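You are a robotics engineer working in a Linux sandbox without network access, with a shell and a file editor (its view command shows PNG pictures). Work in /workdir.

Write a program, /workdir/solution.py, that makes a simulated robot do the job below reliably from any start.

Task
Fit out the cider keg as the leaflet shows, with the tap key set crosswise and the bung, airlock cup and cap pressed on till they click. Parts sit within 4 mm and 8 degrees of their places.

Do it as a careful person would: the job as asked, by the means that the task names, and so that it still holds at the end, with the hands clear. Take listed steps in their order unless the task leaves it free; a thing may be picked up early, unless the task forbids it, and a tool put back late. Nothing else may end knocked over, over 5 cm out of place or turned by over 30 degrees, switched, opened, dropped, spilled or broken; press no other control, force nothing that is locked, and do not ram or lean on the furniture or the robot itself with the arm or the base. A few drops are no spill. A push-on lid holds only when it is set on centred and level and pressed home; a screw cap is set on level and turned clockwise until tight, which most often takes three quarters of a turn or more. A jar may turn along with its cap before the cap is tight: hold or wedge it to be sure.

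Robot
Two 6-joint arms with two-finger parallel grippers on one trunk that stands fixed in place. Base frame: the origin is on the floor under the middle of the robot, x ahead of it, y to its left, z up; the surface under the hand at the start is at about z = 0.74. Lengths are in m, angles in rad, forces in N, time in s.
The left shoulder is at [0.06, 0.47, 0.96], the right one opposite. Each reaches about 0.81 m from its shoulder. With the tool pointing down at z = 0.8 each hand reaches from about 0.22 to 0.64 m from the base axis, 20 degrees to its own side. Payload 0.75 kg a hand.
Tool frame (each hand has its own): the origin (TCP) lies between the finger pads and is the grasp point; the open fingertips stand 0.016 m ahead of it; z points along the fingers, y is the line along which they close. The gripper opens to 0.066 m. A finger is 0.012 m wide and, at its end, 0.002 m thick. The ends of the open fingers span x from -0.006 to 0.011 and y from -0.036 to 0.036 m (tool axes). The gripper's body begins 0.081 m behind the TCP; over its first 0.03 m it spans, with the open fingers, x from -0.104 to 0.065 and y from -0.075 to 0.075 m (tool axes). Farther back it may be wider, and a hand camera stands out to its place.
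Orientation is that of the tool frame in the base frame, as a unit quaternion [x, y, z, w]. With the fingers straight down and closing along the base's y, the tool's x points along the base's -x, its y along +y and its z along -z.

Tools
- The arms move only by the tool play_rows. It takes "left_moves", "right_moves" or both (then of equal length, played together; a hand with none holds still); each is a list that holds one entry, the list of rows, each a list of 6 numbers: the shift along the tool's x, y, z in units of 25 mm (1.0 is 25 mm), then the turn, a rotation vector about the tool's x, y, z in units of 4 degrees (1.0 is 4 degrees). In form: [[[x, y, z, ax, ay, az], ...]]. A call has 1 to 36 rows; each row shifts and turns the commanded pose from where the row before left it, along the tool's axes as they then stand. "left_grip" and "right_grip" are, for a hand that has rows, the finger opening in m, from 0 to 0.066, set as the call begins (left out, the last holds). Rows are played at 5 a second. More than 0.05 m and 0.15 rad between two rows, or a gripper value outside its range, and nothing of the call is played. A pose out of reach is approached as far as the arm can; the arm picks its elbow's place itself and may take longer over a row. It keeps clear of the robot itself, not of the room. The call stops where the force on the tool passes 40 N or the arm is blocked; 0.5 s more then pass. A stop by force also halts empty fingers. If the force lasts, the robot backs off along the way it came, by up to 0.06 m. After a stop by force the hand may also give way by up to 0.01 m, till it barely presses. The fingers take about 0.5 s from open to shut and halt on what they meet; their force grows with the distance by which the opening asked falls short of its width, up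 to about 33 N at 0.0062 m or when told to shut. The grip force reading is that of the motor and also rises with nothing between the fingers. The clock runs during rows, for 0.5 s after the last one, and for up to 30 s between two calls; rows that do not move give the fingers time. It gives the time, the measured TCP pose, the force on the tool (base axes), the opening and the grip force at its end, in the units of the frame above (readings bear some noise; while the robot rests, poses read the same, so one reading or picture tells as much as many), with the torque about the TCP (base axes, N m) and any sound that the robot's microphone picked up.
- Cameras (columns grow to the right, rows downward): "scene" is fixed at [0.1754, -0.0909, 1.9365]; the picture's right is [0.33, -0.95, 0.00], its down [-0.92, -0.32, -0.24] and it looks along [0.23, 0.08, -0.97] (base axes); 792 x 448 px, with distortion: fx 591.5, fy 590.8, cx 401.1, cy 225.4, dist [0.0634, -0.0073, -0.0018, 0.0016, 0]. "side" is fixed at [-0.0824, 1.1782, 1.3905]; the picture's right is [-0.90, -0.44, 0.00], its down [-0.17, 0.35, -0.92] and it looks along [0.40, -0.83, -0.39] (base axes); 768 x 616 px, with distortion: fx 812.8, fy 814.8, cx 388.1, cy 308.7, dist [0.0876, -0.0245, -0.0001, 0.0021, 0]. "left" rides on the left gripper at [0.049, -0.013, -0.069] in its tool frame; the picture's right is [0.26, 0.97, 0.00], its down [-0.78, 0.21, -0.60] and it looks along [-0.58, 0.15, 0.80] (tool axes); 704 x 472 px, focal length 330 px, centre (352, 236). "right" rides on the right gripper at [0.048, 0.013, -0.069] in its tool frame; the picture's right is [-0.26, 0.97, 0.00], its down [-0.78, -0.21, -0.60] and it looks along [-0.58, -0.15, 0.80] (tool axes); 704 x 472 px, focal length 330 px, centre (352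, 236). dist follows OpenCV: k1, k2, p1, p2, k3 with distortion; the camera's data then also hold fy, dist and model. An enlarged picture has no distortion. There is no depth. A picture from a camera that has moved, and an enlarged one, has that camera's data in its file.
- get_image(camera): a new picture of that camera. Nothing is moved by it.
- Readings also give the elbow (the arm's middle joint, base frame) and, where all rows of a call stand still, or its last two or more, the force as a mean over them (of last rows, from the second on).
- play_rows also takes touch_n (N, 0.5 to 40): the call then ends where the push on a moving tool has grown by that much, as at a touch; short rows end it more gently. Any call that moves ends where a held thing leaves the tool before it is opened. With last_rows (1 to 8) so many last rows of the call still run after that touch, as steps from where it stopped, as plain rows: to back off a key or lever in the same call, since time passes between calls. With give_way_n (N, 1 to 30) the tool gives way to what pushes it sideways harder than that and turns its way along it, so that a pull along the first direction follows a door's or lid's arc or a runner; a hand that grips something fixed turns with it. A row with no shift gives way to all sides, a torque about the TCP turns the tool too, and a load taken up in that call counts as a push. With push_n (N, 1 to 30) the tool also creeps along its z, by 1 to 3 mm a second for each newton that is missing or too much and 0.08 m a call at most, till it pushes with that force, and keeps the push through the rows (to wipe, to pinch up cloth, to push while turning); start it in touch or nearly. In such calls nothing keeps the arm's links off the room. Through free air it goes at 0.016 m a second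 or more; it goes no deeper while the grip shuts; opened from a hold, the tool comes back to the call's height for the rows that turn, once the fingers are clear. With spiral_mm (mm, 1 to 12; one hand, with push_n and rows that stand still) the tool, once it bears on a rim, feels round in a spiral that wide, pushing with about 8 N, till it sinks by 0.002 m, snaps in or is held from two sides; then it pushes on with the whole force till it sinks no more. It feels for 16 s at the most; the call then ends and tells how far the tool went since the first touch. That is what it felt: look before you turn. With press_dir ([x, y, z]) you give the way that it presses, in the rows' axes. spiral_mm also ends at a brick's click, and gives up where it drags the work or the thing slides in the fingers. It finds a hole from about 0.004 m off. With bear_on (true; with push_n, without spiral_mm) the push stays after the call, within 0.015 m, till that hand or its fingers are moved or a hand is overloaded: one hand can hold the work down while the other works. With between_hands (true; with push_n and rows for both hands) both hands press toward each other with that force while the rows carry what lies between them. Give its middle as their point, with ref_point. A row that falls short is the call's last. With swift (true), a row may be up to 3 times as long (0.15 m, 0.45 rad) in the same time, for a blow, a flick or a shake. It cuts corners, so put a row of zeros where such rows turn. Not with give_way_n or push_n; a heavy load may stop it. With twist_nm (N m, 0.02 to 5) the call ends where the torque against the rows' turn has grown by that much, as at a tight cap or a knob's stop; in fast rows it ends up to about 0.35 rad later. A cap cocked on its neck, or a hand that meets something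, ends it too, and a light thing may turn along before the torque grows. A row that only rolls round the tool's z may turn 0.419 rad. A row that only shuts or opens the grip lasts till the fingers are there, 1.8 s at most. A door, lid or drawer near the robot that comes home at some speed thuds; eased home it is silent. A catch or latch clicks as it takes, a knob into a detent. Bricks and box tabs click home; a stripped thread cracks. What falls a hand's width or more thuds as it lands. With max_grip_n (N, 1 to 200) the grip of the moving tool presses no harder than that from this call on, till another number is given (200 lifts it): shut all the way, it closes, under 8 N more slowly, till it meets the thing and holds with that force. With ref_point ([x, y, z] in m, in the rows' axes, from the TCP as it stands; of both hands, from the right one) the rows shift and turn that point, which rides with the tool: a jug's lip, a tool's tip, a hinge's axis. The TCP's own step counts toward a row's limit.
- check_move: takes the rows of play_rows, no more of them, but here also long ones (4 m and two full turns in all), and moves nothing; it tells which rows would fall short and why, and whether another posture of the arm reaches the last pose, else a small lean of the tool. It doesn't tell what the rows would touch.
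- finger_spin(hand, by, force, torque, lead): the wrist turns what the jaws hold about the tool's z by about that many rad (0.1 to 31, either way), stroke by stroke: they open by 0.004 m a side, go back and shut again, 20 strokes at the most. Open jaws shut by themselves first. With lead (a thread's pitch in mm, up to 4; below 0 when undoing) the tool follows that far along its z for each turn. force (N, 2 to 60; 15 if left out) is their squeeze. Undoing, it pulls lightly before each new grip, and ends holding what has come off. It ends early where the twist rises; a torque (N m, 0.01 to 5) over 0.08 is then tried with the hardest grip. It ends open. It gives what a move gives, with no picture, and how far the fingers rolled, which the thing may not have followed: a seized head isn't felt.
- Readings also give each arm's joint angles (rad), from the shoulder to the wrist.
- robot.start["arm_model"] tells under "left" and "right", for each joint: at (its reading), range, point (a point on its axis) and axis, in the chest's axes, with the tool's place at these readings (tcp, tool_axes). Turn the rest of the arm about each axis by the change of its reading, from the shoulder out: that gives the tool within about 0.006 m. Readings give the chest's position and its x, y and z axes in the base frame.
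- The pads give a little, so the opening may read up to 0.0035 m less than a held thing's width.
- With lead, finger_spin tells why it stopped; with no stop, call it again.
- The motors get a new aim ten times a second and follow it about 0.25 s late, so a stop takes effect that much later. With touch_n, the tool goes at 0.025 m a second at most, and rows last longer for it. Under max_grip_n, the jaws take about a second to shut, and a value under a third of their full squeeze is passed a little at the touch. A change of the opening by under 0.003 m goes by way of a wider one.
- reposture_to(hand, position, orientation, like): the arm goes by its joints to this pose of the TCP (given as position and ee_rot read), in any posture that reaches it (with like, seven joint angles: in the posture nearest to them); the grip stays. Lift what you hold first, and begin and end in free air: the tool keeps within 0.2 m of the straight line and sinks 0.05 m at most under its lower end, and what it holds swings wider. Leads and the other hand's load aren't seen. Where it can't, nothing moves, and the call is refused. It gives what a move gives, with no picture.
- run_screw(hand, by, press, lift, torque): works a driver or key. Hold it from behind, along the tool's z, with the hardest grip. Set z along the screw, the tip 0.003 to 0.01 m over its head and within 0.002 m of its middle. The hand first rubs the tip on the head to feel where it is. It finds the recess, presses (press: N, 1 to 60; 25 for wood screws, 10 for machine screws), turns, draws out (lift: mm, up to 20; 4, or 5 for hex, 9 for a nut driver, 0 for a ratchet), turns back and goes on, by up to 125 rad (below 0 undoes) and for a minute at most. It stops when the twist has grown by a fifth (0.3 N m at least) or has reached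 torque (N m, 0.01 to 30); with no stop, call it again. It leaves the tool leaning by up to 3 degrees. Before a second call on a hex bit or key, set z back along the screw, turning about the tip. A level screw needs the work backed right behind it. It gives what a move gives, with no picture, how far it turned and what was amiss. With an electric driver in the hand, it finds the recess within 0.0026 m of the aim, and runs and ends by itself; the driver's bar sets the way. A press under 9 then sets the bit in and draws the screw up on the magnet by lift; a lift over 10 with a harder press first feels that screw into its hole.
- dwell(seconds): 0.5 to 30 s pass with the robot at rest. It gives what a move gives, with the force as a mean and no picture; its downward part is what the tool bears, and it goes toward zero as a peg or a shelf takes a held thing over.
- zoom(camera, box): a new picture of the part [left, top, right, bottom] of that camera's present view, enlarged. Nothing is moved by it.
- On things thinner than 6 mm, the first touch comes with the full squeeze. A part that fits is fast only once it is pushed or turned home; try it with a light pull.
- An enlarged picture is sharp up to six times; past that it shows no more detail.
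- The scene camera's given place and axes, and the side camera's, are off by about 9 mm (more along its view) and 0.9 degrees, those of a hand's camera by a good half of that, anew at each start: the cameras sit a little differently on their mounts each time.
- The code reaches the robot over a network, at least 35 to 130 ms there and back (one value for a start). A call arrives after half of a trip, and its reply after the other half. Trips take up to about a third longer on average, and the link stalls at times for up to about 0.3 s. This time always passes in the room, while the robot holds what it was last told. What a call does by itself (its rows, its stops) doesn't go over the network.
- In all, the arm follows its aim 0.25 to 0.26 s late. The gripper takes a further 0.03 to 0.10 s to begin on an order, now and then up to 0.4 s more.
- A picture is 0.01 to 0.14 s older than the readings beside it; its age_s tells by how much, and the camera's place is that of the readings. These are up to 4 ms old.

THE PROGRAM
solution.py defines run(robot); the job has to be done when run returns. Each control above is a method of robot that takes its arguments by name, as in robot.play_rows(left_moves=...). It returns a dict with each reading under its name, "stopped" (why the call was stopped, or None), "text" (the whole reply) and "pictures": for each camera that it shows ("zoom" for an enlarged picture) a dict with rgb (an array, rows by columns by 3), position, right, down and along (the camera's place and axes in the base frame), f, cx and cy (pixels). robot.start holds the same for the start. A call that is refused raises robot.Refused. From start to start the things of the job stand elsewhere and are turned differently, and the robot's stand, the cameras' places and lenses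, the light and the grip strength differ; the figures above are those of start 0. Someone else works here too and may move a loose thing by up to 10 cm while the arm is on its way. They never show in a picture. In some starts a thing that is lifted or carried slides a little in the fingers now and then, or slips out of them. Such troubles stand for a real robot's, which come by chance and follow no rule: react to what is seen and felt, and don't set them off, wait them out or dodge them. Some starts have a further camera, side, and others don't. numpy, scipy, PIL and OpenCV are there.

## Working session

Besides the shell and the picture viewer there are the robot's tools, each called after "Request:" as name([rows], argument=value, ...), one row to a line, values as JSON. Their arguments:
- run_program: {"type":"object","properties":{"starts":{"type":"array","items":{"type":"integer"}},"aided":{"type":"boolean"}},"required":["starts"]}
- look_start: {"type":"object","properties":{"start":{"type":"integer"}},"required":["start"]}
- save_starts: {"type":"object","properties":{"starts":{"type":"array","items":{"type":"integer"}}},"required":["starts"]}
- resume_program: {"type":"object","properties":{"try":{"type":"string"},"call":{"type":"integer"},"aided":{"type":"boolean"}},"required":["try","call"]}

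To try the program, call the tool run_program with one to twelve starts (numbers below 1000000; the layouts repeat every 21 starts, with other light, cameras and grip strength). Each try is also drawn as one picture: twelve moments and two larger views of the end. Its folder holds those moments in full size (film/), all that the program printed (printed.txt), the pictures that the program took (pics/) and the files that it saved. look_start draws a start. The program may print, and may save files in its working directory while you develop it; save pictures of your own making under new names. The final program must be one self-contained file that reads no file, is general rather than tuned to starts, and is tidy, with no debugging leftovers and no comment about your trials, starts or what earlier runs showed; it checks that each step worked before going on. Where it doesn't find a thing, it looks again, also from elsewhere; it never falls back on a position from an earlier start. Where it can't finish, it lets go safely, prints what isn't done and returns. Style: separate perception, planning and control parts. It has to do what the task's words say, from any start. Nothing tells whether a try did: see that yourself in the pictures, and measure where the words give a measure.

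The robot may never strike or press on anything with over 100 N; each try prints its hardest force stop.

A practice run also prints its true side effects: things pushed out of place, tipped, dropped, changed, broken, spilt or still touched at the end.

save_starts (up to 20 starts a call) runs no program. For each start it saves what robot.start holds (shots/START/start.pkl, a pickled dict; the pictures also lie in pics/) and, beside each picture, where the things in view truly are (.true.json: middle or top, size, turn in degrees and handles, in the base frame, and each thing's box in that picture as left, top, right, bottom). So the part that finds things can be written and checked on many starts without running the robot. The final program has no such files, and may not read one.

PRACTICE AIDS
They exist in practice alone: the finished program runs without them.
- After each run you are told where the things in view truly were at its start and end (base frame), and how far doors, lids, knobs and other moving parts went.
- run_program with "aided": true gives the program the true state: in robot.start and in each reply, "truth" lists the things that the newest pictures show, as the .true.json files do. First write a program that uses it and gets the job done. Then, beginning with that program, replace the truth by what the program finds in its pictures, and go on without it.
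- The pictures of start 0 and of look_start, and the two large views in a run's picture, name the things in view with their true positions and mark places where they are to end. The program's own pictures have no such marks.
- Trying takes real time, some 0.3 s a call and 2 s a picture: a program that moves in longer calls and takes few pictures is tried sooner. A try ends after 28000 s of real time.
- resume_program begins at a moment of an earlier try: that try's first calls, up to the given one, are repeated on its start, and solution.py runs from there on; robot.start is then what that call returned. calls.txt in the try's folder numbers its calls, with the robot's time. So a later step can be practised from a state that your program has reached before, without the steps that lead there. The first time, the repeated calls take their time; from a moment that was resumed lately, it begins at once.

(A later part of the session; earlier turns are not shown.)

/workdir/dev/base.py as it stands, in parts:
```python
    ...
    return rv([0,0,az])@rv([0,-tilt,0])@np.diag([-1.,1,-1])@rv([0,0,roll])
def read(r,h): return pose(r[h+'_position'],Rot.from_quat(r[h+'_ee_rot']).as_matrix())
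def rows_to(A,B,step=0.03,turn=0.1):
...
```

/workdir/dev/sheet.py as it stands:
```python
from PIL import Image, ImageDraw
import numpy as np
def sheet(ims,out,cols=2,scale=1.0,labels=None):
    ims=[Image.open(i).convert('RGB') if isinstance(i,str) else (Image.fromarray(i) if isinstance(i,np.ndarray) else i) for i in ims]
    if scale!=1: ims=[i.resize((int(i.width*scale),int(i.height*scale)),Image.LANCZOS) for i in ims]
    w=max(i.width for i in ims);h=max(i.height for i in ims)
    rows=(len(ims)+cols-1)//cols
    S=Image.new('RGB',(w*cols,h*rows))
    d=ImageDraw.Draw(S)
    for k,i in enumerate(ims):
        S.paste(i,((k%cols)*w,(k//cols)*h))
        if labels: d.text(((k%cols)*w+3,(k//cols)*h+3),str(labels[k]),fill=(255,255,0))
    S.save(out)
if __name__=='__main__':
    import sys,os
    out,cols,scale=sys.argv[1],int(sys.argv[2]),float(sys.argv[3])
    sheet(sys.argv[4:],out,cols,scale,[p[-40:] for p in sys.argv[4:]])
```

View /tmp/a.png

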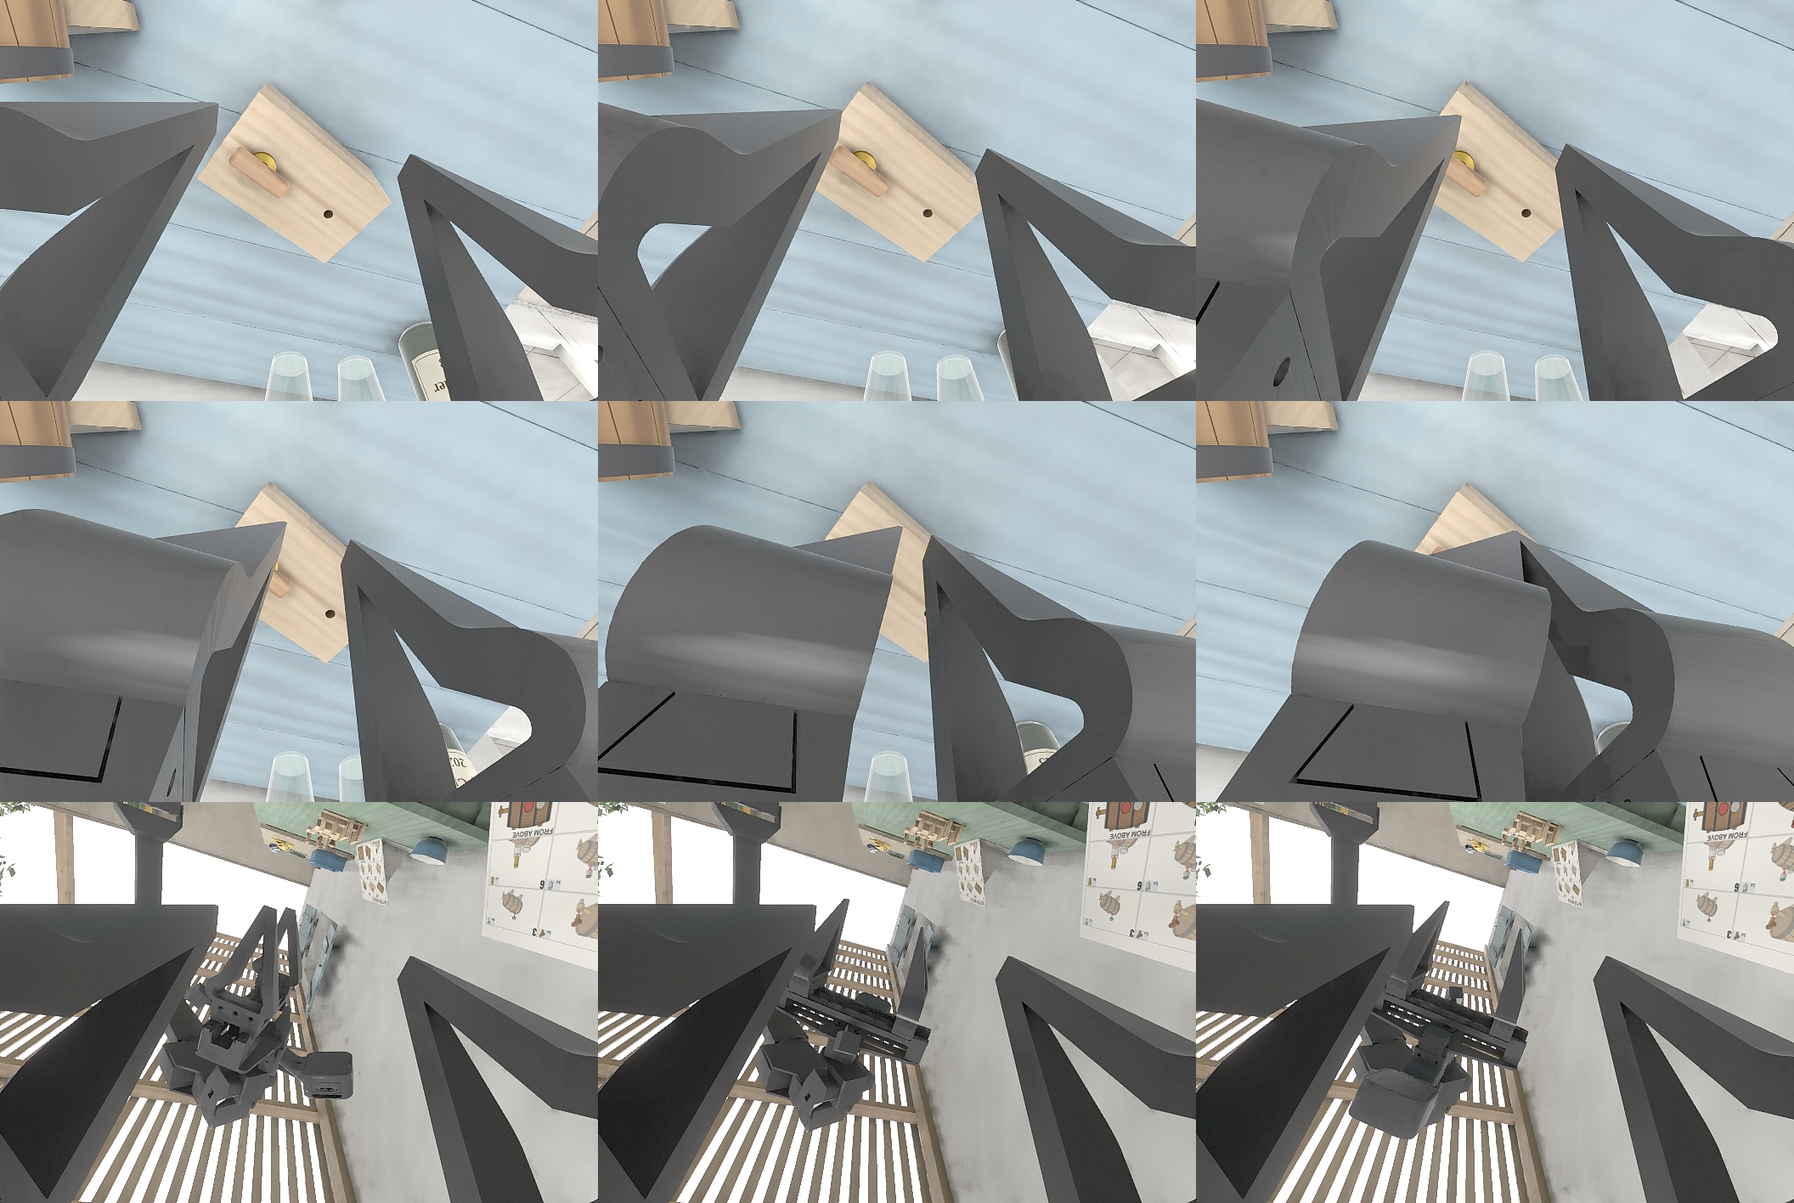

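```bash
mkdir -p /workdir/src && cd /workdir
cat > src/a_math.py <<'EOF'
"""Fits out a cider keg with two arms: tap key, thermometer, bung, airlock cup, bell and cap.

The file has five parts: geometry, perception, planning, control and the job itself.
Lengths are in metres, except in the shape tables, which are in millimetres.
"""
import itertools

import cv2
import numpy as np
from scipy.spatial import ConvexHull
from scipy.spatial.transform import Rotation

MM = 1e-3
DEG = np.pi / 180
UP = np.array([0.0, 0.0, 1.0])
TABLE_Z = 0.74
SIDES = {"left": 1.0, "right": -1.0}


# ======================================================================================
# Geometry: poses, solids and the shapes of the things
# ======================================================================================

def unit(v):
    return v / np.maximum(np.linalg.norm(v, axis=-1, keepdims=True), 1e-12)


def rot(vector):
    return cv2.Rodrigues(np.array(vector, float))[0]


def rotvec(matrix):
    return Rotation.from_matrix(matrix).as_rotvec()


def rot_about(axis, angle):
    """Rotation matrices about the x (0), y (1) or z (2) axis, for one angle or many."""
    angle = np.asarray(angle, float)
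    i, j = (axis + 1) % 3, (axis + 2) % 3
    out = np.zeros(angle.shape + (3, 3))
    out[..., axis, axis] = 1
    out[..., i, i] = out[..., j, j] = np.cos(angle)
    out[..., j, i], out[..., i, j] = np.sin(angle), -np.sin(angle)
    return out


def rot_between(a, b):
    """The shortest rotation that takes direction a to direction b."""
    axis = np.cross(unit(a), unit(b))
    return rot(unit(axis) * np.arctan2(np.linalg.norm(axis), unit(a) @ unit(b)))


def pose(position=(0, 0, 0), rotation=np.eye(3)):
    position, rotation = np.asarray(position, float), np.asarray(rotation, float)
    out = np.zeros(np.broadcast_shapes(position.shape[:-1], rotation.shape[:-2]) + (4, 4))
    out[..., :3, :3], out[..., :3, 3], out[..., 3, 3] = rotation, position, 1
    return out


def inverse(frame):
    back = np.swapaxes(frame[..., :3, :3], -1, -2)
    return pose(-(back @ frame[..., :3, 3:])[..., 0], back)


def apply(frame, points):
    """Points (n, 3) carried by one frame, or by many (..., 4, 4)."""
    points = np.asarray(points, float)
    if frame.ndim == 2:
        return points @ frame[:3, :3].T + frame[:3, 3]
    return points @ np.swapaxes(frame[..., :3, :3], -1, -2) + frame[..., None, :3, 3]


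def shifted(frame, by):
    return pose(frame[..., :3, 3] + by, frame[..., :3, :3])


def nudged(frame, step):
    """The frame shifted by step[:3] and turned about its own origin by step[3:]."""
    return pose(frame[:3, 3] + step[:3], rot(step[3:]) @ frame[:3, :3])


def step_between(start, end):
    return np.r_[end[:3, 3] - start[:3, 3], rotvec(end[:3, :3] @ start[:3, :3].T)]


def lever(arm):
    """Turns a step taken at one point into the same rigid step at that point + arm."""
    out = np.eye(6)
    out[:3, 3:] = np.cross(np.eye(3), arm).T
    return out


def spread(shift, turn):
    """Covariance of a step with these standard deviations (numbers or triples)."""
    return np.diag(np.r_[np.broadcast_to(shift, 3), np.broadcast_to(turn, 3)] ** 2)


def angle_between(a, b):
    return np.arccos(np.clip(np.sum(unit(a) * unit(b), -1), -1, 1))


def along_line(a, b, step):
    """Points between a and b, about step apart, and the line's direction at each."""
    count = max(1, int(np.linalg.norm(b - a) / step))
    share = (np.arange(count)[:, None] + 0.5) / count
    return a + share * (b - a), np.tile(unit(b - a), (count, 1))


class Lathe:
    """A solid of revolution about the z axis of its frame.

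    profile: its section as (radius, height) corners, from the bottom round the outside.
    rims: the circles that show as edges in a picture.
    """
    CELL, PAD = 0.25 * MM, 24 * MM

    def __init__(self, profile, rims=(), frame=np.eye(4)):
        self.profile = np.array(profile, float) * MM
        self.rims = np.array(rims, float).reshape(-1, 2) * MM
        self.frame, self.into = frame, inverse(frame)
        self.low = np.array([0, self.profile[:, 1].min() - self.PAD])
        self.high = self.profile.max(0) + self.PAD
        radius, height = self.profile[:, 0].max(), self.profile[:, 1]
        self.corners = apply(frame, list(itertools.product(
            (-radius, radius), (-radius, radius), (height.min(), height.max()))))
        self.table = self._distance_table()

    def _distance_table(self):
        grid = np.stack(np.meshgrid(*(np.arange(a, b + 2 * self.CELL, self.CELL)
                                      for a, b in zip(self.low, self.high)), indexing="ij"), -1)
        nearest, inside = np.full(grid.shape[:2], np.inf), np.zeros(grid.shape[:2], bool)
        for a, b in zip(self.profile, np.roll(self.profile, -1, 0)):
            if a[0] == b[0] == 0:
                continue
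            share = np.clip((grid - a) @ (b - a) / ((b - a) @ (b - a)), 0, 1)
            nearest = np.minimum(nearest, np.linalg.norm(grid - a - share[..., None] * (b - a), axis=-1))
            if a[1] != b[1]:
                crossing = a[0] + (grid[..., 1] - a[1]) * (b[0] - a[0]) / (b[1] - a[1])
                inside ^= ((a[1] > grid[..., 1]) != (b[1] > grid[..., 1])) & (grid[..., 0] < crossing)
        return np.where(inside, -nearest, nearest)

    def distance(self, points):
        local = apply(self.into, points)
        radius, height = np.hypot(local[..., 0], local[..., 1]), local[..., 2]
        r, z = np.minimum(radius, self.high[0]), np.clip(height, self.low[1], self.high[1])
        i, j = (r / self.CELL + 0.5).astype(int), ((z - self.low[1]) / self.CELL + 0.5).astype(int)
        return self.table[i, j] + 0.8 * np.hypot(radius - r, height - z)

    def edges(self, eye, step):
        """Points and tangents of the rims and of the outline as seen from the eye."""
        eye = apply(self.into, eye)
        found = []
        for radius, height in self.rims:
            turn = np.linspace(0, 2 * np.pi, max(8, int(2 * np.pi * radius / step)), endpoint=False)
            cos, sin = np.cos(turn), np.sin(turn)
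            found.append((np.c_[radius * cos, radius * sin, height + 0 * cos], np.c_[-sin, cos, 0 * cos]))
        for (r0, z0), (r1, z1) in zip(self.profile, self.profile[1:]):
            if z1 - z0 < 2.5 * MM:
                continue
            cos = (r0 + (r1 - r0) * (eye[2] - z0) / (z1 - z0)) / max(np.hypot(*eye[:2]), 1e-9)
            for sign in (1, -1) if abs(cos) < 0.95 else ():
                turn = np.arctan2(eye[1], eye[0]) + sign * np.arccos(cos)
                out = np.array([np.cos(turn), np.sin(turn), 0])
                found.append(along_line(r0 * out + z0 * UP, r1 * out + z1 * UP, step))
        return [(apply(self.frame, p), t @ self.frame[:3, :3].T) for p, t in found]


class Hull:
    """A convex solid round its corners, with its edges rounded off if rounding is given.

    lines: the pairs of corners that show as edges in a picture.
    """

    def __init__(self, corners, lines=(), rounding=0):
        self.points, self.lines, self.rounding = np.array(corners, float) * MM, lines, rounding * MM
        self.planes = np.unique(ConvexHull(self.points).equations.round(7), axis=0)
        self.corners = self.points + self.rounding * np.sign(self.points - self.points.mean(0))

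    def distance(self, points):
        heights = points @ self.planes[:, :3].T + self.planes[:, 3]
        if not self.rounding:
            return heights.max(-1)
        return np.linalg.norm(np.maximum(heights, 0), axis=-1) + np.minimum(heights.max(-1), 0) - self.rounding

    def edges(self, eye, step):
        found = []
        for a, b in (self.points[list(line)] for line in self.lines):
            points, tangents = along_line(a, b, step)
            if not self.rounding:
                found.append((points, tangents))
                continue
            for side in unit(np.cross(b - a, eye - a)) * [[self.rounding], [-self.rounding]]:
                shown = self.distance(points + side) > -0.02 * MM
                found.append((points[shown] + side, tangents[shown]))
        return found


def box(xs, ys, zs, drawn=False, rounding=0):
    corners = list(itertools.product(*((a + rounding, b - rounding) for a, b in (xs, ys, zs))))
    lines = [(i, i | bit) for i in range(8) for bit in (1, 2, 4) if not i & bit]
    return Hull(corners, lines if drawn else (), rounding)


class Shape:
    """A rigid thing made of solids."""

    def __init__(self, *solids):
        self.solids = solids
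        corners = np.vstack([solid.corners for solid in solids])
        self.low, self.high = corners.min(0), corners.max(0)
        self.middle, self.radius = (self.low + self.high) / 2, np.linalg.norm(self.high - self.low) / 2

    def distance(self, points, within=np.inf):
        """Signed distance of the points from the surface, cut off at within."""
        out = np.full(points.shape[:-1], float(within))
        for solid in self.solids:
            low, high = solid.corners.min(0) - within, solid.corners.max(0) + within
            near = ((points > low) & (points < high)).all(-1)
            if near.any():
                out[near] = np.minimum(out[near], solid.distance(points[near]))
        return out

    def edges(self, eye, step):
        found = [pair for solid in self.solids for pair in solid.edges(eye, step)]
        return np.vstack([p for p, _ in found]), np.vstack([t for _, t in found])
EOF
cat > src/c_vision.py <<'EOF'


# ======================================================================================
# Perception: pictures, edge matching and pose fitting
# ======================================================================================

class View:
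    """A picture without lens distortion and the pose of the camera that took it."""

    def __init__(self, rgb, frame, focal, centre):
        self.rgb, self.frame, self.focal = np.asarray(rgb, np.float32), frame, focal
        self.centre, self.size = np.array(centre, float), np.array(rgb.shape[1::-1])

    @classmethod
    def of(cls, picture):
        axes = np.array([picture["right"], picture["down"], picture["along"]]).T
        frame = pose(picture["position"], Rotation.from_matrix(axes).as_matrix())
        return cls(picture["rgb"], frame, picture["f"], (picture["cx"] - 0.5, picture["cy"] - 0.5))

    @property
    def eye(self):
        return self.frame[:3, 3]

    def at(self, frame):
        return View(self.rgb, frame, self.focal, self.centre)

    def project(self, points):
        local = (points - self.eye) @ self.frame[:3, :3]
        return local[..., :2] / np.maximum(local[..., 2:], 1e-6) * self.focal + self.centre

    def rays(self, pixels):
        flat = (np.asarray(pixels, float) - self.centre) / self.focal
        return np.concatenate([flat, np.ones_like(flat[..., :1])], -1) @ self.frame[:3, :3].T

    def on_level(self, pixels, height):
        rays = self.rays(pixels)
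        return self.eye + rays * (height - self.eye[2]) / np.minimum(rays[..., 2:], -1e-6)

    def contains(self, pixels, border=0):
        return ((pixels >= border) & (pixels <= self.size - 1 - border)).all(-1)

    def pixel_size(self, point):
        return max((point - self.eye) @ self.frame[:3, 2], 0.02) / self.focal

    def sample(self, pixels):
        return sample(self.rgb, pixels)

    def aimed(self, point, half_width, cell):
        """The picture as a camera turned to the point would have taken it, a pixel to a cell."""
        half = int(half_width / cell)
        turn = rot_between(self.frame[:3, 2], point - self.eye) @ self.frame[:3, :3]
        out = View(np.zeros((2 * half + 1, 2 * half + 1, 3)), pose(self.eye, turn),
                   np.linalg.norm(point - self.eye) / cell, (half, half))
        pixels = self.project(self.eye + out.rays(np.indices(out.size).T))
        shrink = cell / self.pixel_size(point)
        source = cv2.GaussianBlur(self.rgb, (0, 0), 0.4 * shrink) if shrink > 1.3 else self.rgb
        out.rgb = sample(source, pixels)
        return out, self.contains(pixels, 2)


def sample(image, pixels):
    pixels = np.clip(pixels, -9, 3e4).astype(np.float32)
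    return cv2.remap(image, pixels[..., 0], pixels[..., 1], cv2.INTER_LINEAR, borderMode=cv2.BORDER_REPLICATE)


RAY_STEPS = np.r_[0.8, 1.6, 2.6, np.arange(4, 30, 2.0), np.geomspace(30, 300, 24)] * MM


def hidden(points, eye, shape, frame, margin):
    """Which of the points the shape hides from the eye; a margin makes the shape fatter."""
    points, eye = apply(inverse(frame), points), apply(inverse(frame), eye)
    way, length = unit(eye - points), np.linalg.norm(eye - points, axis=1)
    if margin < 0:
        steps = np.tile(RAY_STEPS, (len(points), 1))
    else:
        nearest = np.sum((shape.middle - points) * way, 1)
        steps = nearest[:, None] + np.linspace(-1, 1, 48) * shape.radius
    steps = np.clip(steps, RAY_STEPS[0], length[:, None] - 3 * MM)
    trail = points[:, None] + steps[..., None] * way[:, None]
    return (shape.distance(trail, max(margin, 0) + MM) < margin).any(1)


def visible_edges(view, shape, frame, covers, step):
    """The shape's edges that the view shows: points and tangents in the shape's own frame.

    covers: (shape, frame, margin) of everything that may stand in front of it.
    """
    points, tangents = shape.edges(apply(inverse(frame), view.eye), step)
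    placed = apply(frame, points)
    keep = view.contains(view.project(placed), 3)
    keep &= np.linalg.norm(np.cross(unit(placed - view.eye), tangents @ frame[:3, :3].T), axis=1) > 0.25
    for cover in [(shape, frame, -0.25 * MM), *covers]:
        if keep.any():
            keep[keep] = ~hidden(placed[keep], view.eye, *cover)
    return points[keep], tangents[keep]


def edge_normals(view, frame, points, tangents):
    pixels = view.project(apply(frame, points))
    along = unit(view.project(apply(frame, points + 1e-4 * tangents)) - pixels)
    return pixels, along[:, ::-1] * [1, -1]


def find_edges(view, pixels, normals, reach, keep=4):
    """The clearest colour steps across each edge point: their offsets and strengths (0 to 1)."""
    offsets = np.arange(-np.ceil(reach) - 3, np.ceil(reach) + 3.1, 0.5)
    across = pixels[:, None] + offsets[:, None] * normals[:, None]
    along = normals[:, None, ::-1] * [1, -1]
    colour = sum(view.sample(across + slide * along) for slide in (-1.5, -0.5, 0.5, 1.5)) / 4
    colour = cv2.GaussianBlur(colour, (9, 1), 1.4)
    slope = np.linalg.norm(np.gradient(colour, 0.5, axis=1), axis=-1)
    slope[~view.contains(across, 1)] = 0
    before, here, after = slope[:, :-2], slope[:, 1:-1], slope[:, 2:]
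    contrast = here / (colour.mean(-1)[:, 1:-1] + 40) * ((here > before) & (here >= after) & (before * after > 0))
    exact = offsets[1:-1] + 0.25 * (after - before) / np.maximum(2 * here - before - after, 1e-6)
    strength = contrast ** 2 / (contrast ** 2 + 0.035 ** 2)
    best = np.argsort(-contrast * np.exp(-0.5 * (offsets[1:-1] / reach) ** 2), axis=1)[:, :keep]
    strength = np.take_along_axis(strength, best, 1)
    return np.where(strength > 0, np.take_along_axis(exact, best, 1), 0), strength


class EdgeMatch:
    """A shape's edge points in one view, with the colour steps that lie near them."""

    def __init__(self, view, shape, frame, covers, reach, count):
        self.view = view
        self.pixel = view.pixel_size(apply(frame, shape.middle))
        step = max(min(shape.radius, 0.5 * view.size[1] * self.pixel) * 12 / count, 2.5 * self.pixel)
        self.points, tangents = visible_edges(view, shape, frame, covers, step)
        if len(self.points):
            self.pixels, self.normals = edge_normals(view, frame, self.points, tangents)
            self.offsets, self.strength = find_edges(view, self.pixels, self.normals,
                                                     np.clip(reach / self.pixel, 3, 40))

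    def residuals(self, frame, blur):
        """How far each point is from its edge (pixels), how sure that is, and the Jacobian."""
        view, placed = self.view, apply(frame, self.points)
        moved = np.sum((view.project(placed) - self.pixels) * self.normals, 1)
        gaps = self.offsets - moved[:, None]
        weights = self.strength * np.exp(-0.5 * (gaps / blur) ** 2)
        total = weights.sum(1)
        local = (placed - view.eye) @ view.frame[:3, :3]
        slope = np.c_[self.normals, -np.sum(self.normals * local[:, :2], 1) / local[:, 2]]
        slope = (slope * view.focal / local[:, 2:]) @ view.frame[:3, :3].T
        jacobian = np.c_[slope, np.cross(placed - frame[:3, 3], slope)]
        return (weights * gaps).sum(1) / (total + 1e-9), total / (total + 0.15), jacobian

    def support(self, frame, tolerance):
        moved = np.sum((self.view.project(apply(frame, self.points)) - self.pixels) * self.normals, 1)
        return (self.strength * np.exp(-0.5 * ((self.offsets - moved[:, None]) / tolerance) ** 2)).max(1)


class Fit:
    """A fitted pose, its covariance, and the share of the expected edges that were found."""

    def __init__(self, frame, covariance, score, count):
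        self.frame, self.covariance, self.score, self.count = frame, covariance, score, count


def fit_pose(views, shape, start, prior, covariance, covers=(), reach=3 * MM, rounds=3, count=160):
    """Moves the shape from start till its edges lie on those of the views."""
    frame, stiffness = start, np.linalg.inv(covariance)
    for turn in range(rounds):
        width = reach * 0.45 ** turn
        matches = [EdgeMatch(view, shape, frame, covers, 1.5 * width, count) for view in views]
        matches = [match for match in matches if len(match.points) > 3]
        if not matches:
            return Fit(start, covariance, 0.0, 0)
        for share in (0.6, 0.5, 0.4, 0.3, 0.25, 0.2, 0.2):
            normal, pull = stiffness.copy(), stiffness @ step_between(frame, prior)
            for match in matches:
                blur = max(share * width / match.pixel, 0.7)
                gaps, weights, jacobian = match.residuals(frame, blur)
                weighted = jacobian.T * weights / (blur ** 2 + 0.5) / max(1.0, len(gaps) / 40)
                normal += weighted @ jacobian
                pull += weighted @ gaps
            frame = nudged(frame, np.linalg.solve(normal, pull))
    support = np.concatenate([match.support(frame, max(1.0, 0.3 * MM / match.pixel)) for match in matches])
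    return Fit(frame, np.linalg.inv(normal), support.mean(), len(support))


def edge_maps(rgb, directions=8):
    """For each direction, how clearly the picture has an edge with that normal (0 to 1)."""
    smooth = cv2.GaussianBlur(rgb, (0, 0), 0.8)
    scale = 1 / (8 * (smooth.mean(-1) + 40))
    dx, dy = cv2.Sobel(smooth, cv2.CV_32F, 1, 0), cv2.Sobel(smooth, cv2.CV_32F, 0, 1)
    xx, xy, yy = ((a * b).sum(-1) * scale ** 2 for a, b in ((dx, dx), (dx, dy), (dy, dy)))
    energy = xx + yy + 1e-9
    maps = []
    for turn in np.arange(directions) * np.pi / directions:
        cos, sin = float(np.cos(turn)), float(np.sin(turn))
        aligned = (xx * cos * cos + 2 * xy * cos * sin + yy * sin * sin) / energy
        maps.append(energy / (energy + 0.04 ** 2) * (aligned ** 4 - 0.27))
    return maps


def slide_template(maps, pixels, kinds, reach):
    """The mean of maps[kind] under the pixels, for every shift of up to reach pixels."""
    total, size = np.zeros((2 * reach + 1,) * 2, np.float32), 2 * reach + 1
    count = 0
    for (x, y), kind in zip(np.round(pixels).astype(int) - reach, kinds):
        if min(x, y) >= 0 and max(x, y) + size <= len(maps[kind]):
            total += maps[kind][y:y + size, x:x + size]
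            count += 1
    return total / max(count, 1)


def scan(view, shape, frames, reach, cell, covers=(), keep=3):
    """Slides the shape, in each of the poses, across the view by up to reach.

    Returns the best places as (score, pose); each pose is swung about the camera.
    """
    middle = apply(frames[0], shape.middle)
    distance = np.linalg.norm(middle - view.eye)
    aimed, valid = view.aimed(middle, reach + min(1.25 * shape.radius, 0.9 * distance) + 2 * cell, cell)
    maps, steps = [m * valid for m in edge_maps(aimed.rgb)], int(reach / cell)
    found = []
    for frame in frames:
        points, tangents = visible_edges(view, shape, frame, covers, max(2 * cell, shape.radius / 16))
        if len(points) < 8:
            continue
        pixels, normals = edge_normals(aimed, frame, points, tangents)
        kinds = np.round(np.arctan2(normals[:, 1], normals[:, 0]) * len(maps) / np.pi).astype(int) % len(maps)
        score = slide_template(maps, pixels, kinds, steps)
        peaks = np.argwhere(score >= cv2.dilate(score, np.ones((7, 7))))
        for y, x in peaks[np.argsort(-score[tuple(peaks.T)])[:keep]]:
            swing = rot_between(middle - view.eye, aimed.rays(aimed.centre + (x - steps, y - steps)))
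            found.append((score[y, x], pose(view.eye, swing) @ shifted(frame, -view.eye)))
    return sorted(found, key=lambda item: -item[0])[:keep]
EOF
cat > dev/kegmodel.py <<'EOF'
KP=dict(rm=75,re=63,az=95,h1=29,h2=41,h3=84,h4=98,ht=0.8,ro=22,ri=13.5,rz=179,wx=-52,wr=9,wz=183,wi=3.4,tx=142,tr=12.5,tz=77,tb=51,ti=7.2,pr=8,pz=63,L=100)
def make_keg(p):
    g=type('P',(),p)
    R=lambda x: g.rm-(g.rm-g.re)*(x/100)**2
    prof=[(0,-94),(g.re-5,-94),(g.re-5,-g.L)]+[(R(x),x) for x in np.linspace(-g.L,g.L,11)]+[(g.re-5,g.L),(g.re-5,94),(0,94)]
    rims=[(R(x)+g.ht,s*x) for x in (g.h1,g.h2,g.h3,g.h4) for s in(1,-1)]
    X=rot_about(1,np.pi/2)
    return Shape(Lathe(prof,rims,pose([0,0,g.az*MM],X)),
      Lathe([(0,160),(g.ro,160),(g.ro,g.rz),(g.ri,g.rz),(g.ri,165),(0,165)],[(g.ro,g.rz),(g.ri,g.rz)]),
      Lathe([(0,160),(g.wr,160),(g.wr,g.wz),(g.wi+1.5,g.wz),(g.wi,g.wz-1.5),(g.wi,165),(0,165)],[(g.wr,g.wz),(g.wi,g.wz-1.5)],pose([g.wx*MM,0,0])),
      Lathe([(0,29),(5.5,29),(7,g.tb),(g.tr,g.tb),(g.tr,g.tz),(g.ti+1.5,g.tz),(g.ti,g.tz-1.5),(g.ti,53),(0,53)],[(g.tr,g.tb),(g.tr,g.tz),(g.ti,g.tz-1.5)],pose([g.tx*MM,0,0])),
      Lathe([(0,94),(g.pr,94),(g.pr,g.tx-10),(0,g.tx-10)],[],pose([0,0,g.pz*MM],X)),
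      box((-74,-56),(-70,70),(0,40)),box((56,74),(-70,70),(0,40)))
EOF
cat > dev/dbg.py <<'EOF'
import sys,pickle,glob,time,json
sys.path.insert(0,'/workdir/dev')
from sheet import sheet
for f in sorted(glob.glob('/workdir/src/*.py')): exec(compile(open(f).read(),f,'exec'),globals())
np.set_printoptions(precision=2,suppress=True,linewidth=200)
def draw(view,items,scale=1,gamma=0.8):
    im=(255*(np.clip(view.rgb,0,255)/255.)**gamma).astype(np.uint8)
    if scale!=1: im=cv2.resize(im,None,fx=scale,fy=scale,interpolation=cv2.INTER_CUBIC)
    for shape,frame,covers,col in items:
        px=view.pixel_size(apply(frame,shape.middle))
        P,_=visible_edges(view,shape,frame,covers,max(4*px/scale,0.0004))
        for u in (view.project(apply(frame,P))+.5)*scale-.5: cv2.circle(im,tuple(int(round(x*16)) for x in u),12,col,-1,cv2.LINE_AA,4)
    return im
def tool_of(r,h): return pose(r[h+'_position'],Rotation.from_quat(r[h+'_ee_rot']).as_matrix())
def keg_true(t):
    a=t['yaw']*DEG; c=np.array(t['centre'])-0.02725*np.array([np.cos(a),np.sin(a),0]); c[2]=0.74
    return pose(c,rot_about(2,a))
EOF
cat > /tmp/t1.py <<'EOF'
exec(open('/workdir/dev/dbg.py').read()); exec(open('/workdir/dev/kegmodel.py').read())
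t=time.time(); K=make_keg(KP); print(time.time()-t)
D=pickle.load(open('runs/007_start0/data.pkl','rb')); T0=keg_true(D['truth']['oak keg'])
def fingers(gap): return Shape(*[Hull([(x,s*(gap/2/MM+y),z) for x,y,z in [(-6,0,16),(6,0,16),(-6,2,16),(6,2,16),(-28,0,-48),(28,0,-48),(-28,22,-48),(28,22,-48),(-20,0,-75),(20,0,-75),(-20,22,-75),(20,22,-75)]]) for s in(1,-1)])
ims=[]
for o in [o for o in D['out'] if o['name']=='keg'][::5]:
    t=time.time(); v=View.of(o['pic']); tool=tool_of(o['r'],o['cam']); cov=[(fingers(.066),tool,4*MM)]
    d=np.linalg.norm(apply(T0,K.middle)-v.eye)
    c=scan(v,K,[T0],d*0.15,d*0.012,cov); t1=time.time()
    C=lever(T0[:3,3]-tool[:3,3]); C=C@spread(.01,.07)@C.T
    fs=[fit_pose([v],K,T,T0,C,cov,reach=d*0.03,rounds=4) for s,T in c[:2]]
    f=max(fs,key=lambda f:f.score)
    print([round(float(s),2) for s,_ in c],[round(f.score,2) for f in fs],f.count,round(t1-t,2),round(time.time()-t1,2),np.sqrt(np.diag(f.covariance))*1000)
    ims.append(draw(v,[(K,f.frame,cov,(0,255,0))]))
sheet(ims,'/tmp/a.png',3,0.9)
EOF
python3 /tmp/t1.py
```

```text
0.3338816165924072
[0.26, 0.13, 0.06] [np.float64(0.8), np.float64(0.46)] 182 0.02 0.07 [ 1.42  1.42  0.51 14.36  7.28  5.97]
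[0.26, 0.12, 0.09] [np.float64(0.81), np.float64(0.35)] 197 0.01 0.08 [ 1.25  1.1   0.66 10.21  6.94  4.98]
[0.35, 0.24, 0.1] [np.float64(0.83), np.float64(0.45)] 167 0.01 0.07 [ 1.7   1.23  0.57 10.87  6.84  5.06]
[0.43, 0.08, 0.05] [np.float64(0.76), np.float64(0.32)] 148 0.02 0.07 [1.08 0.78 0.52 5.56 5.67 3.59]
[0.36, 0.16, 0.05] [np.float64(0.76), np.float64(0.28)] 181 0.02 0.08 [0.81 0.78 0.69 6.38 5.93 3.74]
[0.33, 0.04, 0.02] [np.float64(0.72), np.float64(0.27)] 163 0.01 0.07 [ 2.21  1.3   0.88 10.11  6.5   5.64]
[0.35, 0.13, 0.06] [np.float64(0.78), np.float64(0.29)] 186 0.01 0.07 [1.02 1.18 0.75 9.3  5.94 5.26]
[0.35, 0.16] [np.float64(0.73), np.float64(0.38)] 169 0.01 0.08 [ 1.24  1.51  0.5  13.76  5.67  5.  ]
[0.32, 0.12, 0.09] [np.float64(0.73), np.float64(0.32)] 176 0.02 0.08 [ 0.66  1.25  0.52 12.43  4.4   4.68]
```

View /tmp/a.png

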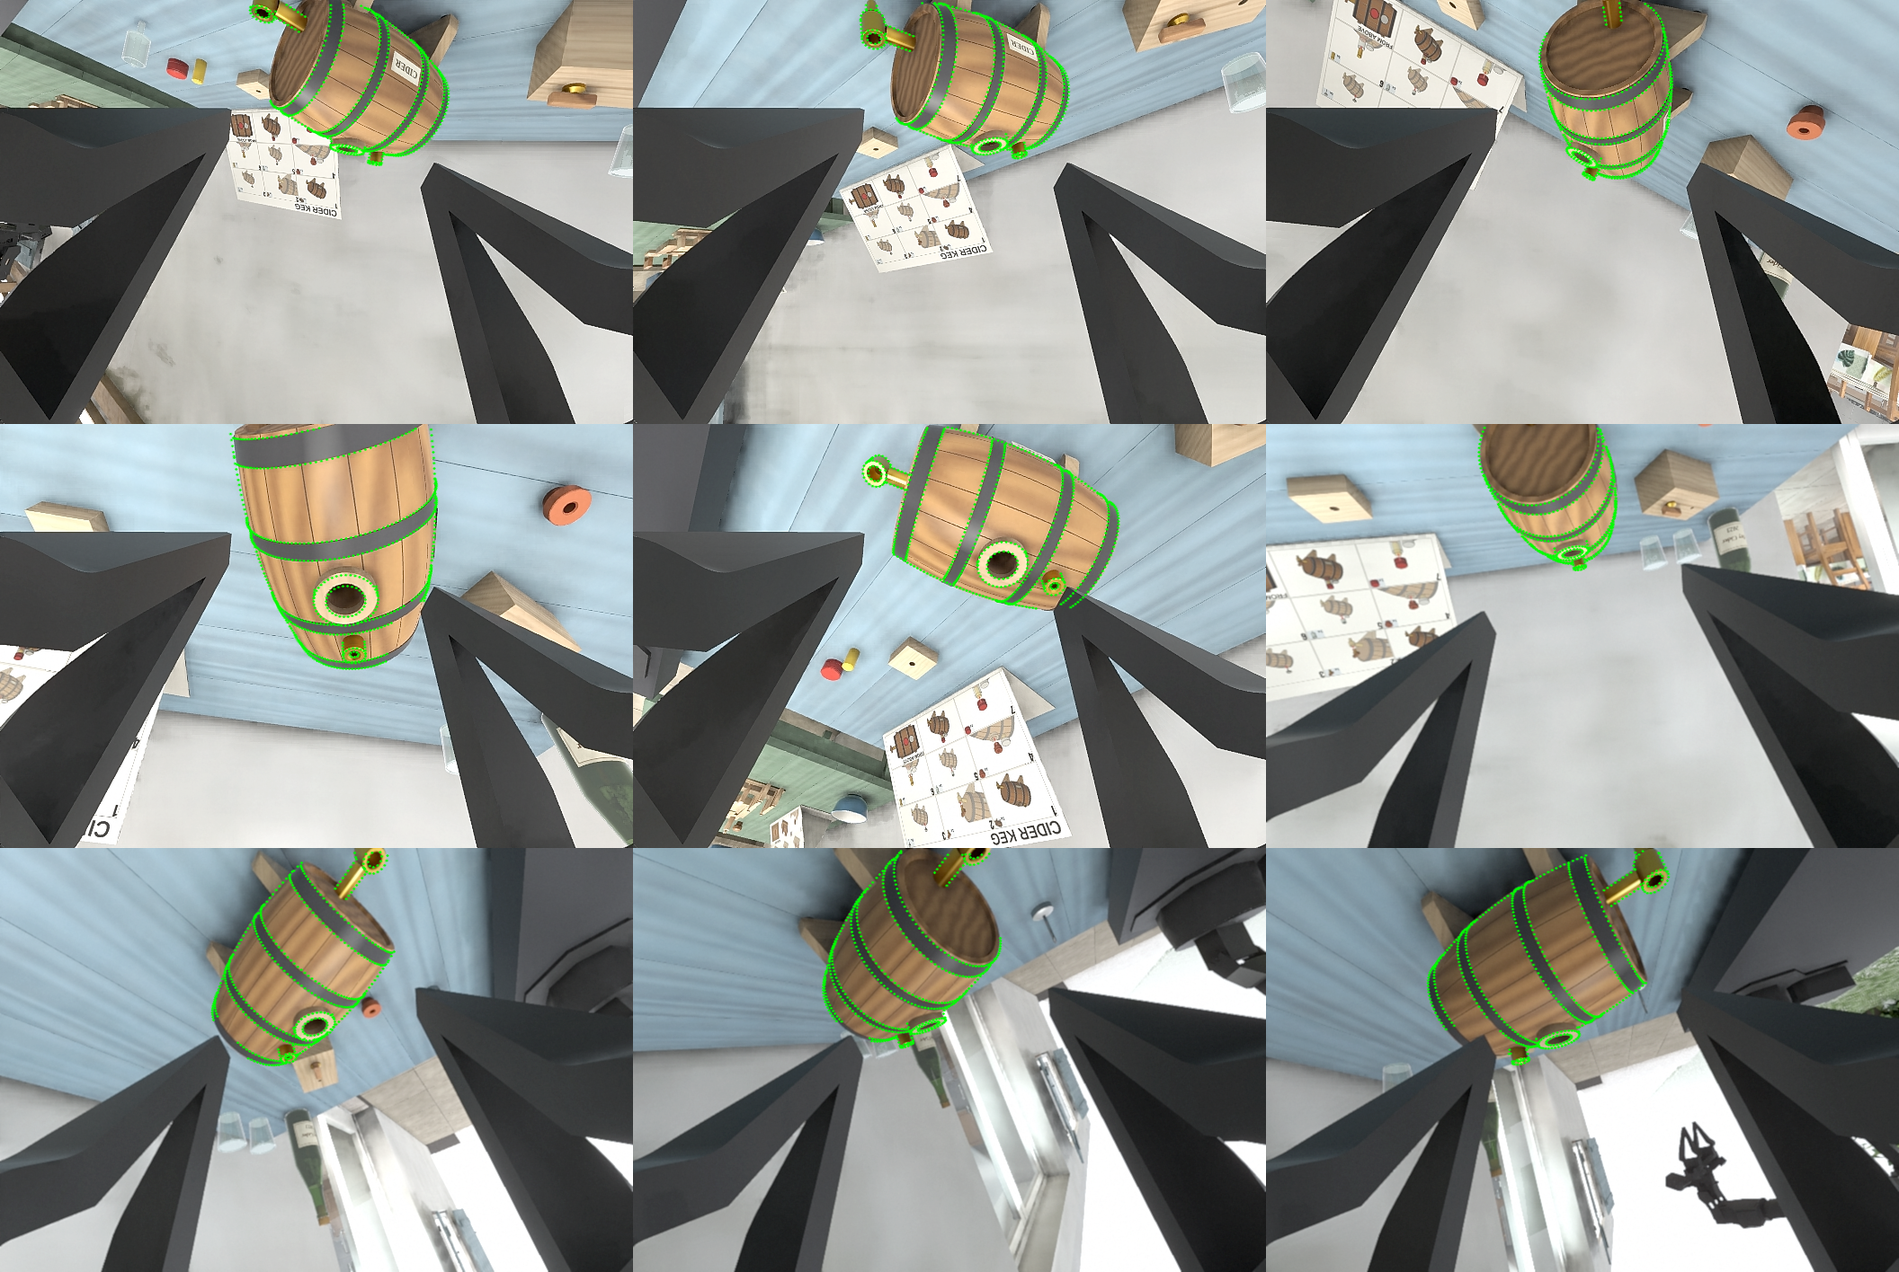

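```bash
cd /workdir && python3 - <<'EOF'
s=open('src/a_math.py').read()
s=s.replace("import itertools\n","import functools\nimport itertools\n")
s=s.replace("        self.table = self._distance_table()\n\n    def _distance_table(self):\n","\n    @functools.cached_property\n    def table(self):\n        \"\"\"The signed distance from the profile on a grid of radii and heights.\"\"\"\n")
open('src/a_math.py','w').write(s)
EOF
cat > dev/ba.py <<'EOF'
from scipy.spatial import cKDTree
def shape_ba(make,P,obs,free,iters=5,sig=1.0,reach=lambda o:0.002,verbose=True):
    """obs: dicts with view(s), T, covers, C (pose prior cov), T0, optional kw for make"""
    P=dict(P); P0=dict(P)
    for it in range(iters):
        cache={}
        def get(k,kw):
            key=(k,tuple(sorted(kw.items())))
            if key not in cache: cache[key]=make(P if k is None else {**P,k:P[k]+1e-3},**kw)
            return cache[key]
        H=np.diag([1/(sig[k] if isinstance(sig,dict) else sig)**2 for k in free]); g=H@np.array([P0[k]-P[k] for k in free]); rms=[]
        for o in obs:
            views=o['views']; kws=o.get('kws',[{}]*len(views))
            for rep in range(2):
                A=np.linalg.inv(o['C']); a=A@step_between(o['T'],o['T0']); B=np.zeros((6,len(free))); Hh=0; gg=0
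                for v,kw in zip(views,kws):
                    S=get(None,kw); px=v.pixel_size(apply(o['T'],S.middle))
                    step=max(min(S.radius,0.5*v.size[1]*px)*12/300,2.5*px)
                    m=EdgeMatch(v,S,o['T'],o['covers'],reach(o),300)
                    if len(m.points)<5: continue
                    blur=max(0.8,reach(o)/px*0.5*0.6**it)
                    r,w,J=m.residuals(o['T'],blur); w=w/(blur**2+.5)*0.3
                    A=A+(J.T*w)@J; a=a+(J.T*w)@r
                    if rep==0: continue
                    eye=apply(inverse(o['T']),v.eye); Jp=np.zeros((len(r),len(free)))
                    for i,k in enumerate(free):
                        Q,_=get(k,kw).edges(eye,step); d,j=cKDTree(Q).query(m.points)
                        dd=(Q[j]-m.points)*(d<2e-5)[:,None]/1e-3
                        Jp[:,i]=np.sum((dd@o['T'][:3,:3].T)*J[:,:3],1)
                    B+=(J.T*w)@Jp; Hh=Hh+(Jp.T*w)@Jp; gg=gg+(Jp.T*w)@r; rms.append(np.sqrt((w*r*r).sum()/w.sum()))
                Ai=np.linalg.inv(A)
                if rep==0: o['T']=nudged(o['T'],Ai@a)
                else: o['_']=(Ai,a,B); H=H+Hh-B.T@Ai@B; g=g+gg-B.T@Ai@a
        d=np.linalg.solve(H,g)
        for k,x in zip(free,d): P[k]+=x
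        for o in obs: Ai,a,B=o['_']; o['T']=nudged(o['T'],Ai@(a-B@d))
        if verbose: print(it,'rms %.3f'%np.mean(rms),'max step %.2f'%np.abs(d).max())
    sd=np.sqrt(np.diag(np.linalg.inv(H)))
    print(', '.join('%s=%.2f(%.2f)'%(k,P[k],s) for k,s in zip(free,sd)))
    return P
def fingers0(gap): return Shape(*[Hull([(x,s*(gap/2/MM+y),z) for x,y,z in [(-6,0,16),(6,0,16),(-6,2,16),(6,2,16),(-28,0,-48),(28,0,-48),(-28,22,-48),(28,22,-48),(-20,0,-75),(20,0,-75),(-20,22,-75),(20,22,-75)]]) for s in(1,-1)])
EOF
cat > /tmp/t2.py <<'EOF'
exec(open('/workdir/dev/dbg.py').read()); exec(open('/workdir/dev/kegmodel.py').read()); exec(open('/workdir/dev/ba.py').read())
K=make_keg(KP); obs=[]; F=fingers0(.066)
for s in (0,7,10):
  D=pickle.load(open(f'runs/007_start{s}/data.pkl','rb')); T0=keg_true(D['truth']['oak keg'])
  for o in [o for o in D['out'] if o['name']=='keg']:
    v=View.of(o['pic']); tool=tool_of(o['r'],o['cam']); cov=[(F,tool,5*MM)]
    d=np.linalg.norm(apply(T0,K.middle)-v.eye)
    c=scan(v,K,[T0],d*0.15,d*0.012,cov)
    C=lever(T0[:3,3]-tool[:3,3]); C=C@spread(.01,.07)@C.T
    f=max([fit_pose([v],K,T,T0,C,cov,reach=d*0.03,rounds=4) for _,T in c[:2]],key=lambda f:f.score)
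    if f.score>0.6: obs.append(dict(views=[View(o['pic']['rgb'].astype(np.float32),v.frame,v.focal,v.centre)],T=f.frame,T0=T0,C=C,covers=cov,s=s,h=o['cam'],r=o['r']))
    else: print('bad',s,f.score)
for s in (0,15):
  D=pickle.load(open(f'runs/005_start{s}/data.pkl','rb')); T0=keg_true(D['truth']['oak keg'])
  vs=[View.of(o['pic']) for o in D['out'] if o['cam']=='scene' and o['name'] in('keg','tap','top')]
  c=scan(vs[0],K,[T0],0.04,0.002); C=spread(.015,.02)
  f=fit_pose(vs,K,c[0][1],T0,C,reach=0.004); print(f.score)
  obs.append(dict(views=vs,T=f.frame,T0=T0,C=C,covers=[],s=s,h='scene'))
free=[k for k in KP if k not in('L','wz')]
P=shape_ba(make_keg,KP,obs,free,iters=5,sig=0.7,reach=lambda o:0.002)
pickle.dump((P,[{**{k:v for k,v in o.items() if k not in('views','covers')},'cam':o['views'][0].frame} for o in obs]),open('/tmp/kegba.pkl','wb'))
EOF
python3 /tmp/t2.py
```

```text
bad 7 0.5234071534453418
bad 7 0.41433914994231946
bad 7 0.37986850493509783
bad 7 0.40078546670959436
bad 7 0.4804852366271065
0.6872354803118981
0.5948934539307047
0 rms 0.683 max step 1.07
1 rms 0.413 max step 0.29
2 rms 0.374 max step 0.16
3 rms 0.366 max step 0.09
4 rms 0.364 max step 0.03
rm=75.79(0.13), re=61.98(0.16), az=95.79(0.17), h1=27.74(0.05), h2=40.00(0.07), h3=83.54(0.15), h4=97.79(0.17), ht=0.57(0.04), ro=21.86(0.05), ri=13.20(0.05), rz=179.12(0.08), wx=-51.78(0.11), wr=8.75(0.05), wi=3.34(0.07), tx=141.72(0.26), tr=12.03(0.06), tz=76.96(0.23), tb=50.18(0.36), ti=7.32(0.08), pr=8.22(0.07), pz=62.86(0.27)
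```

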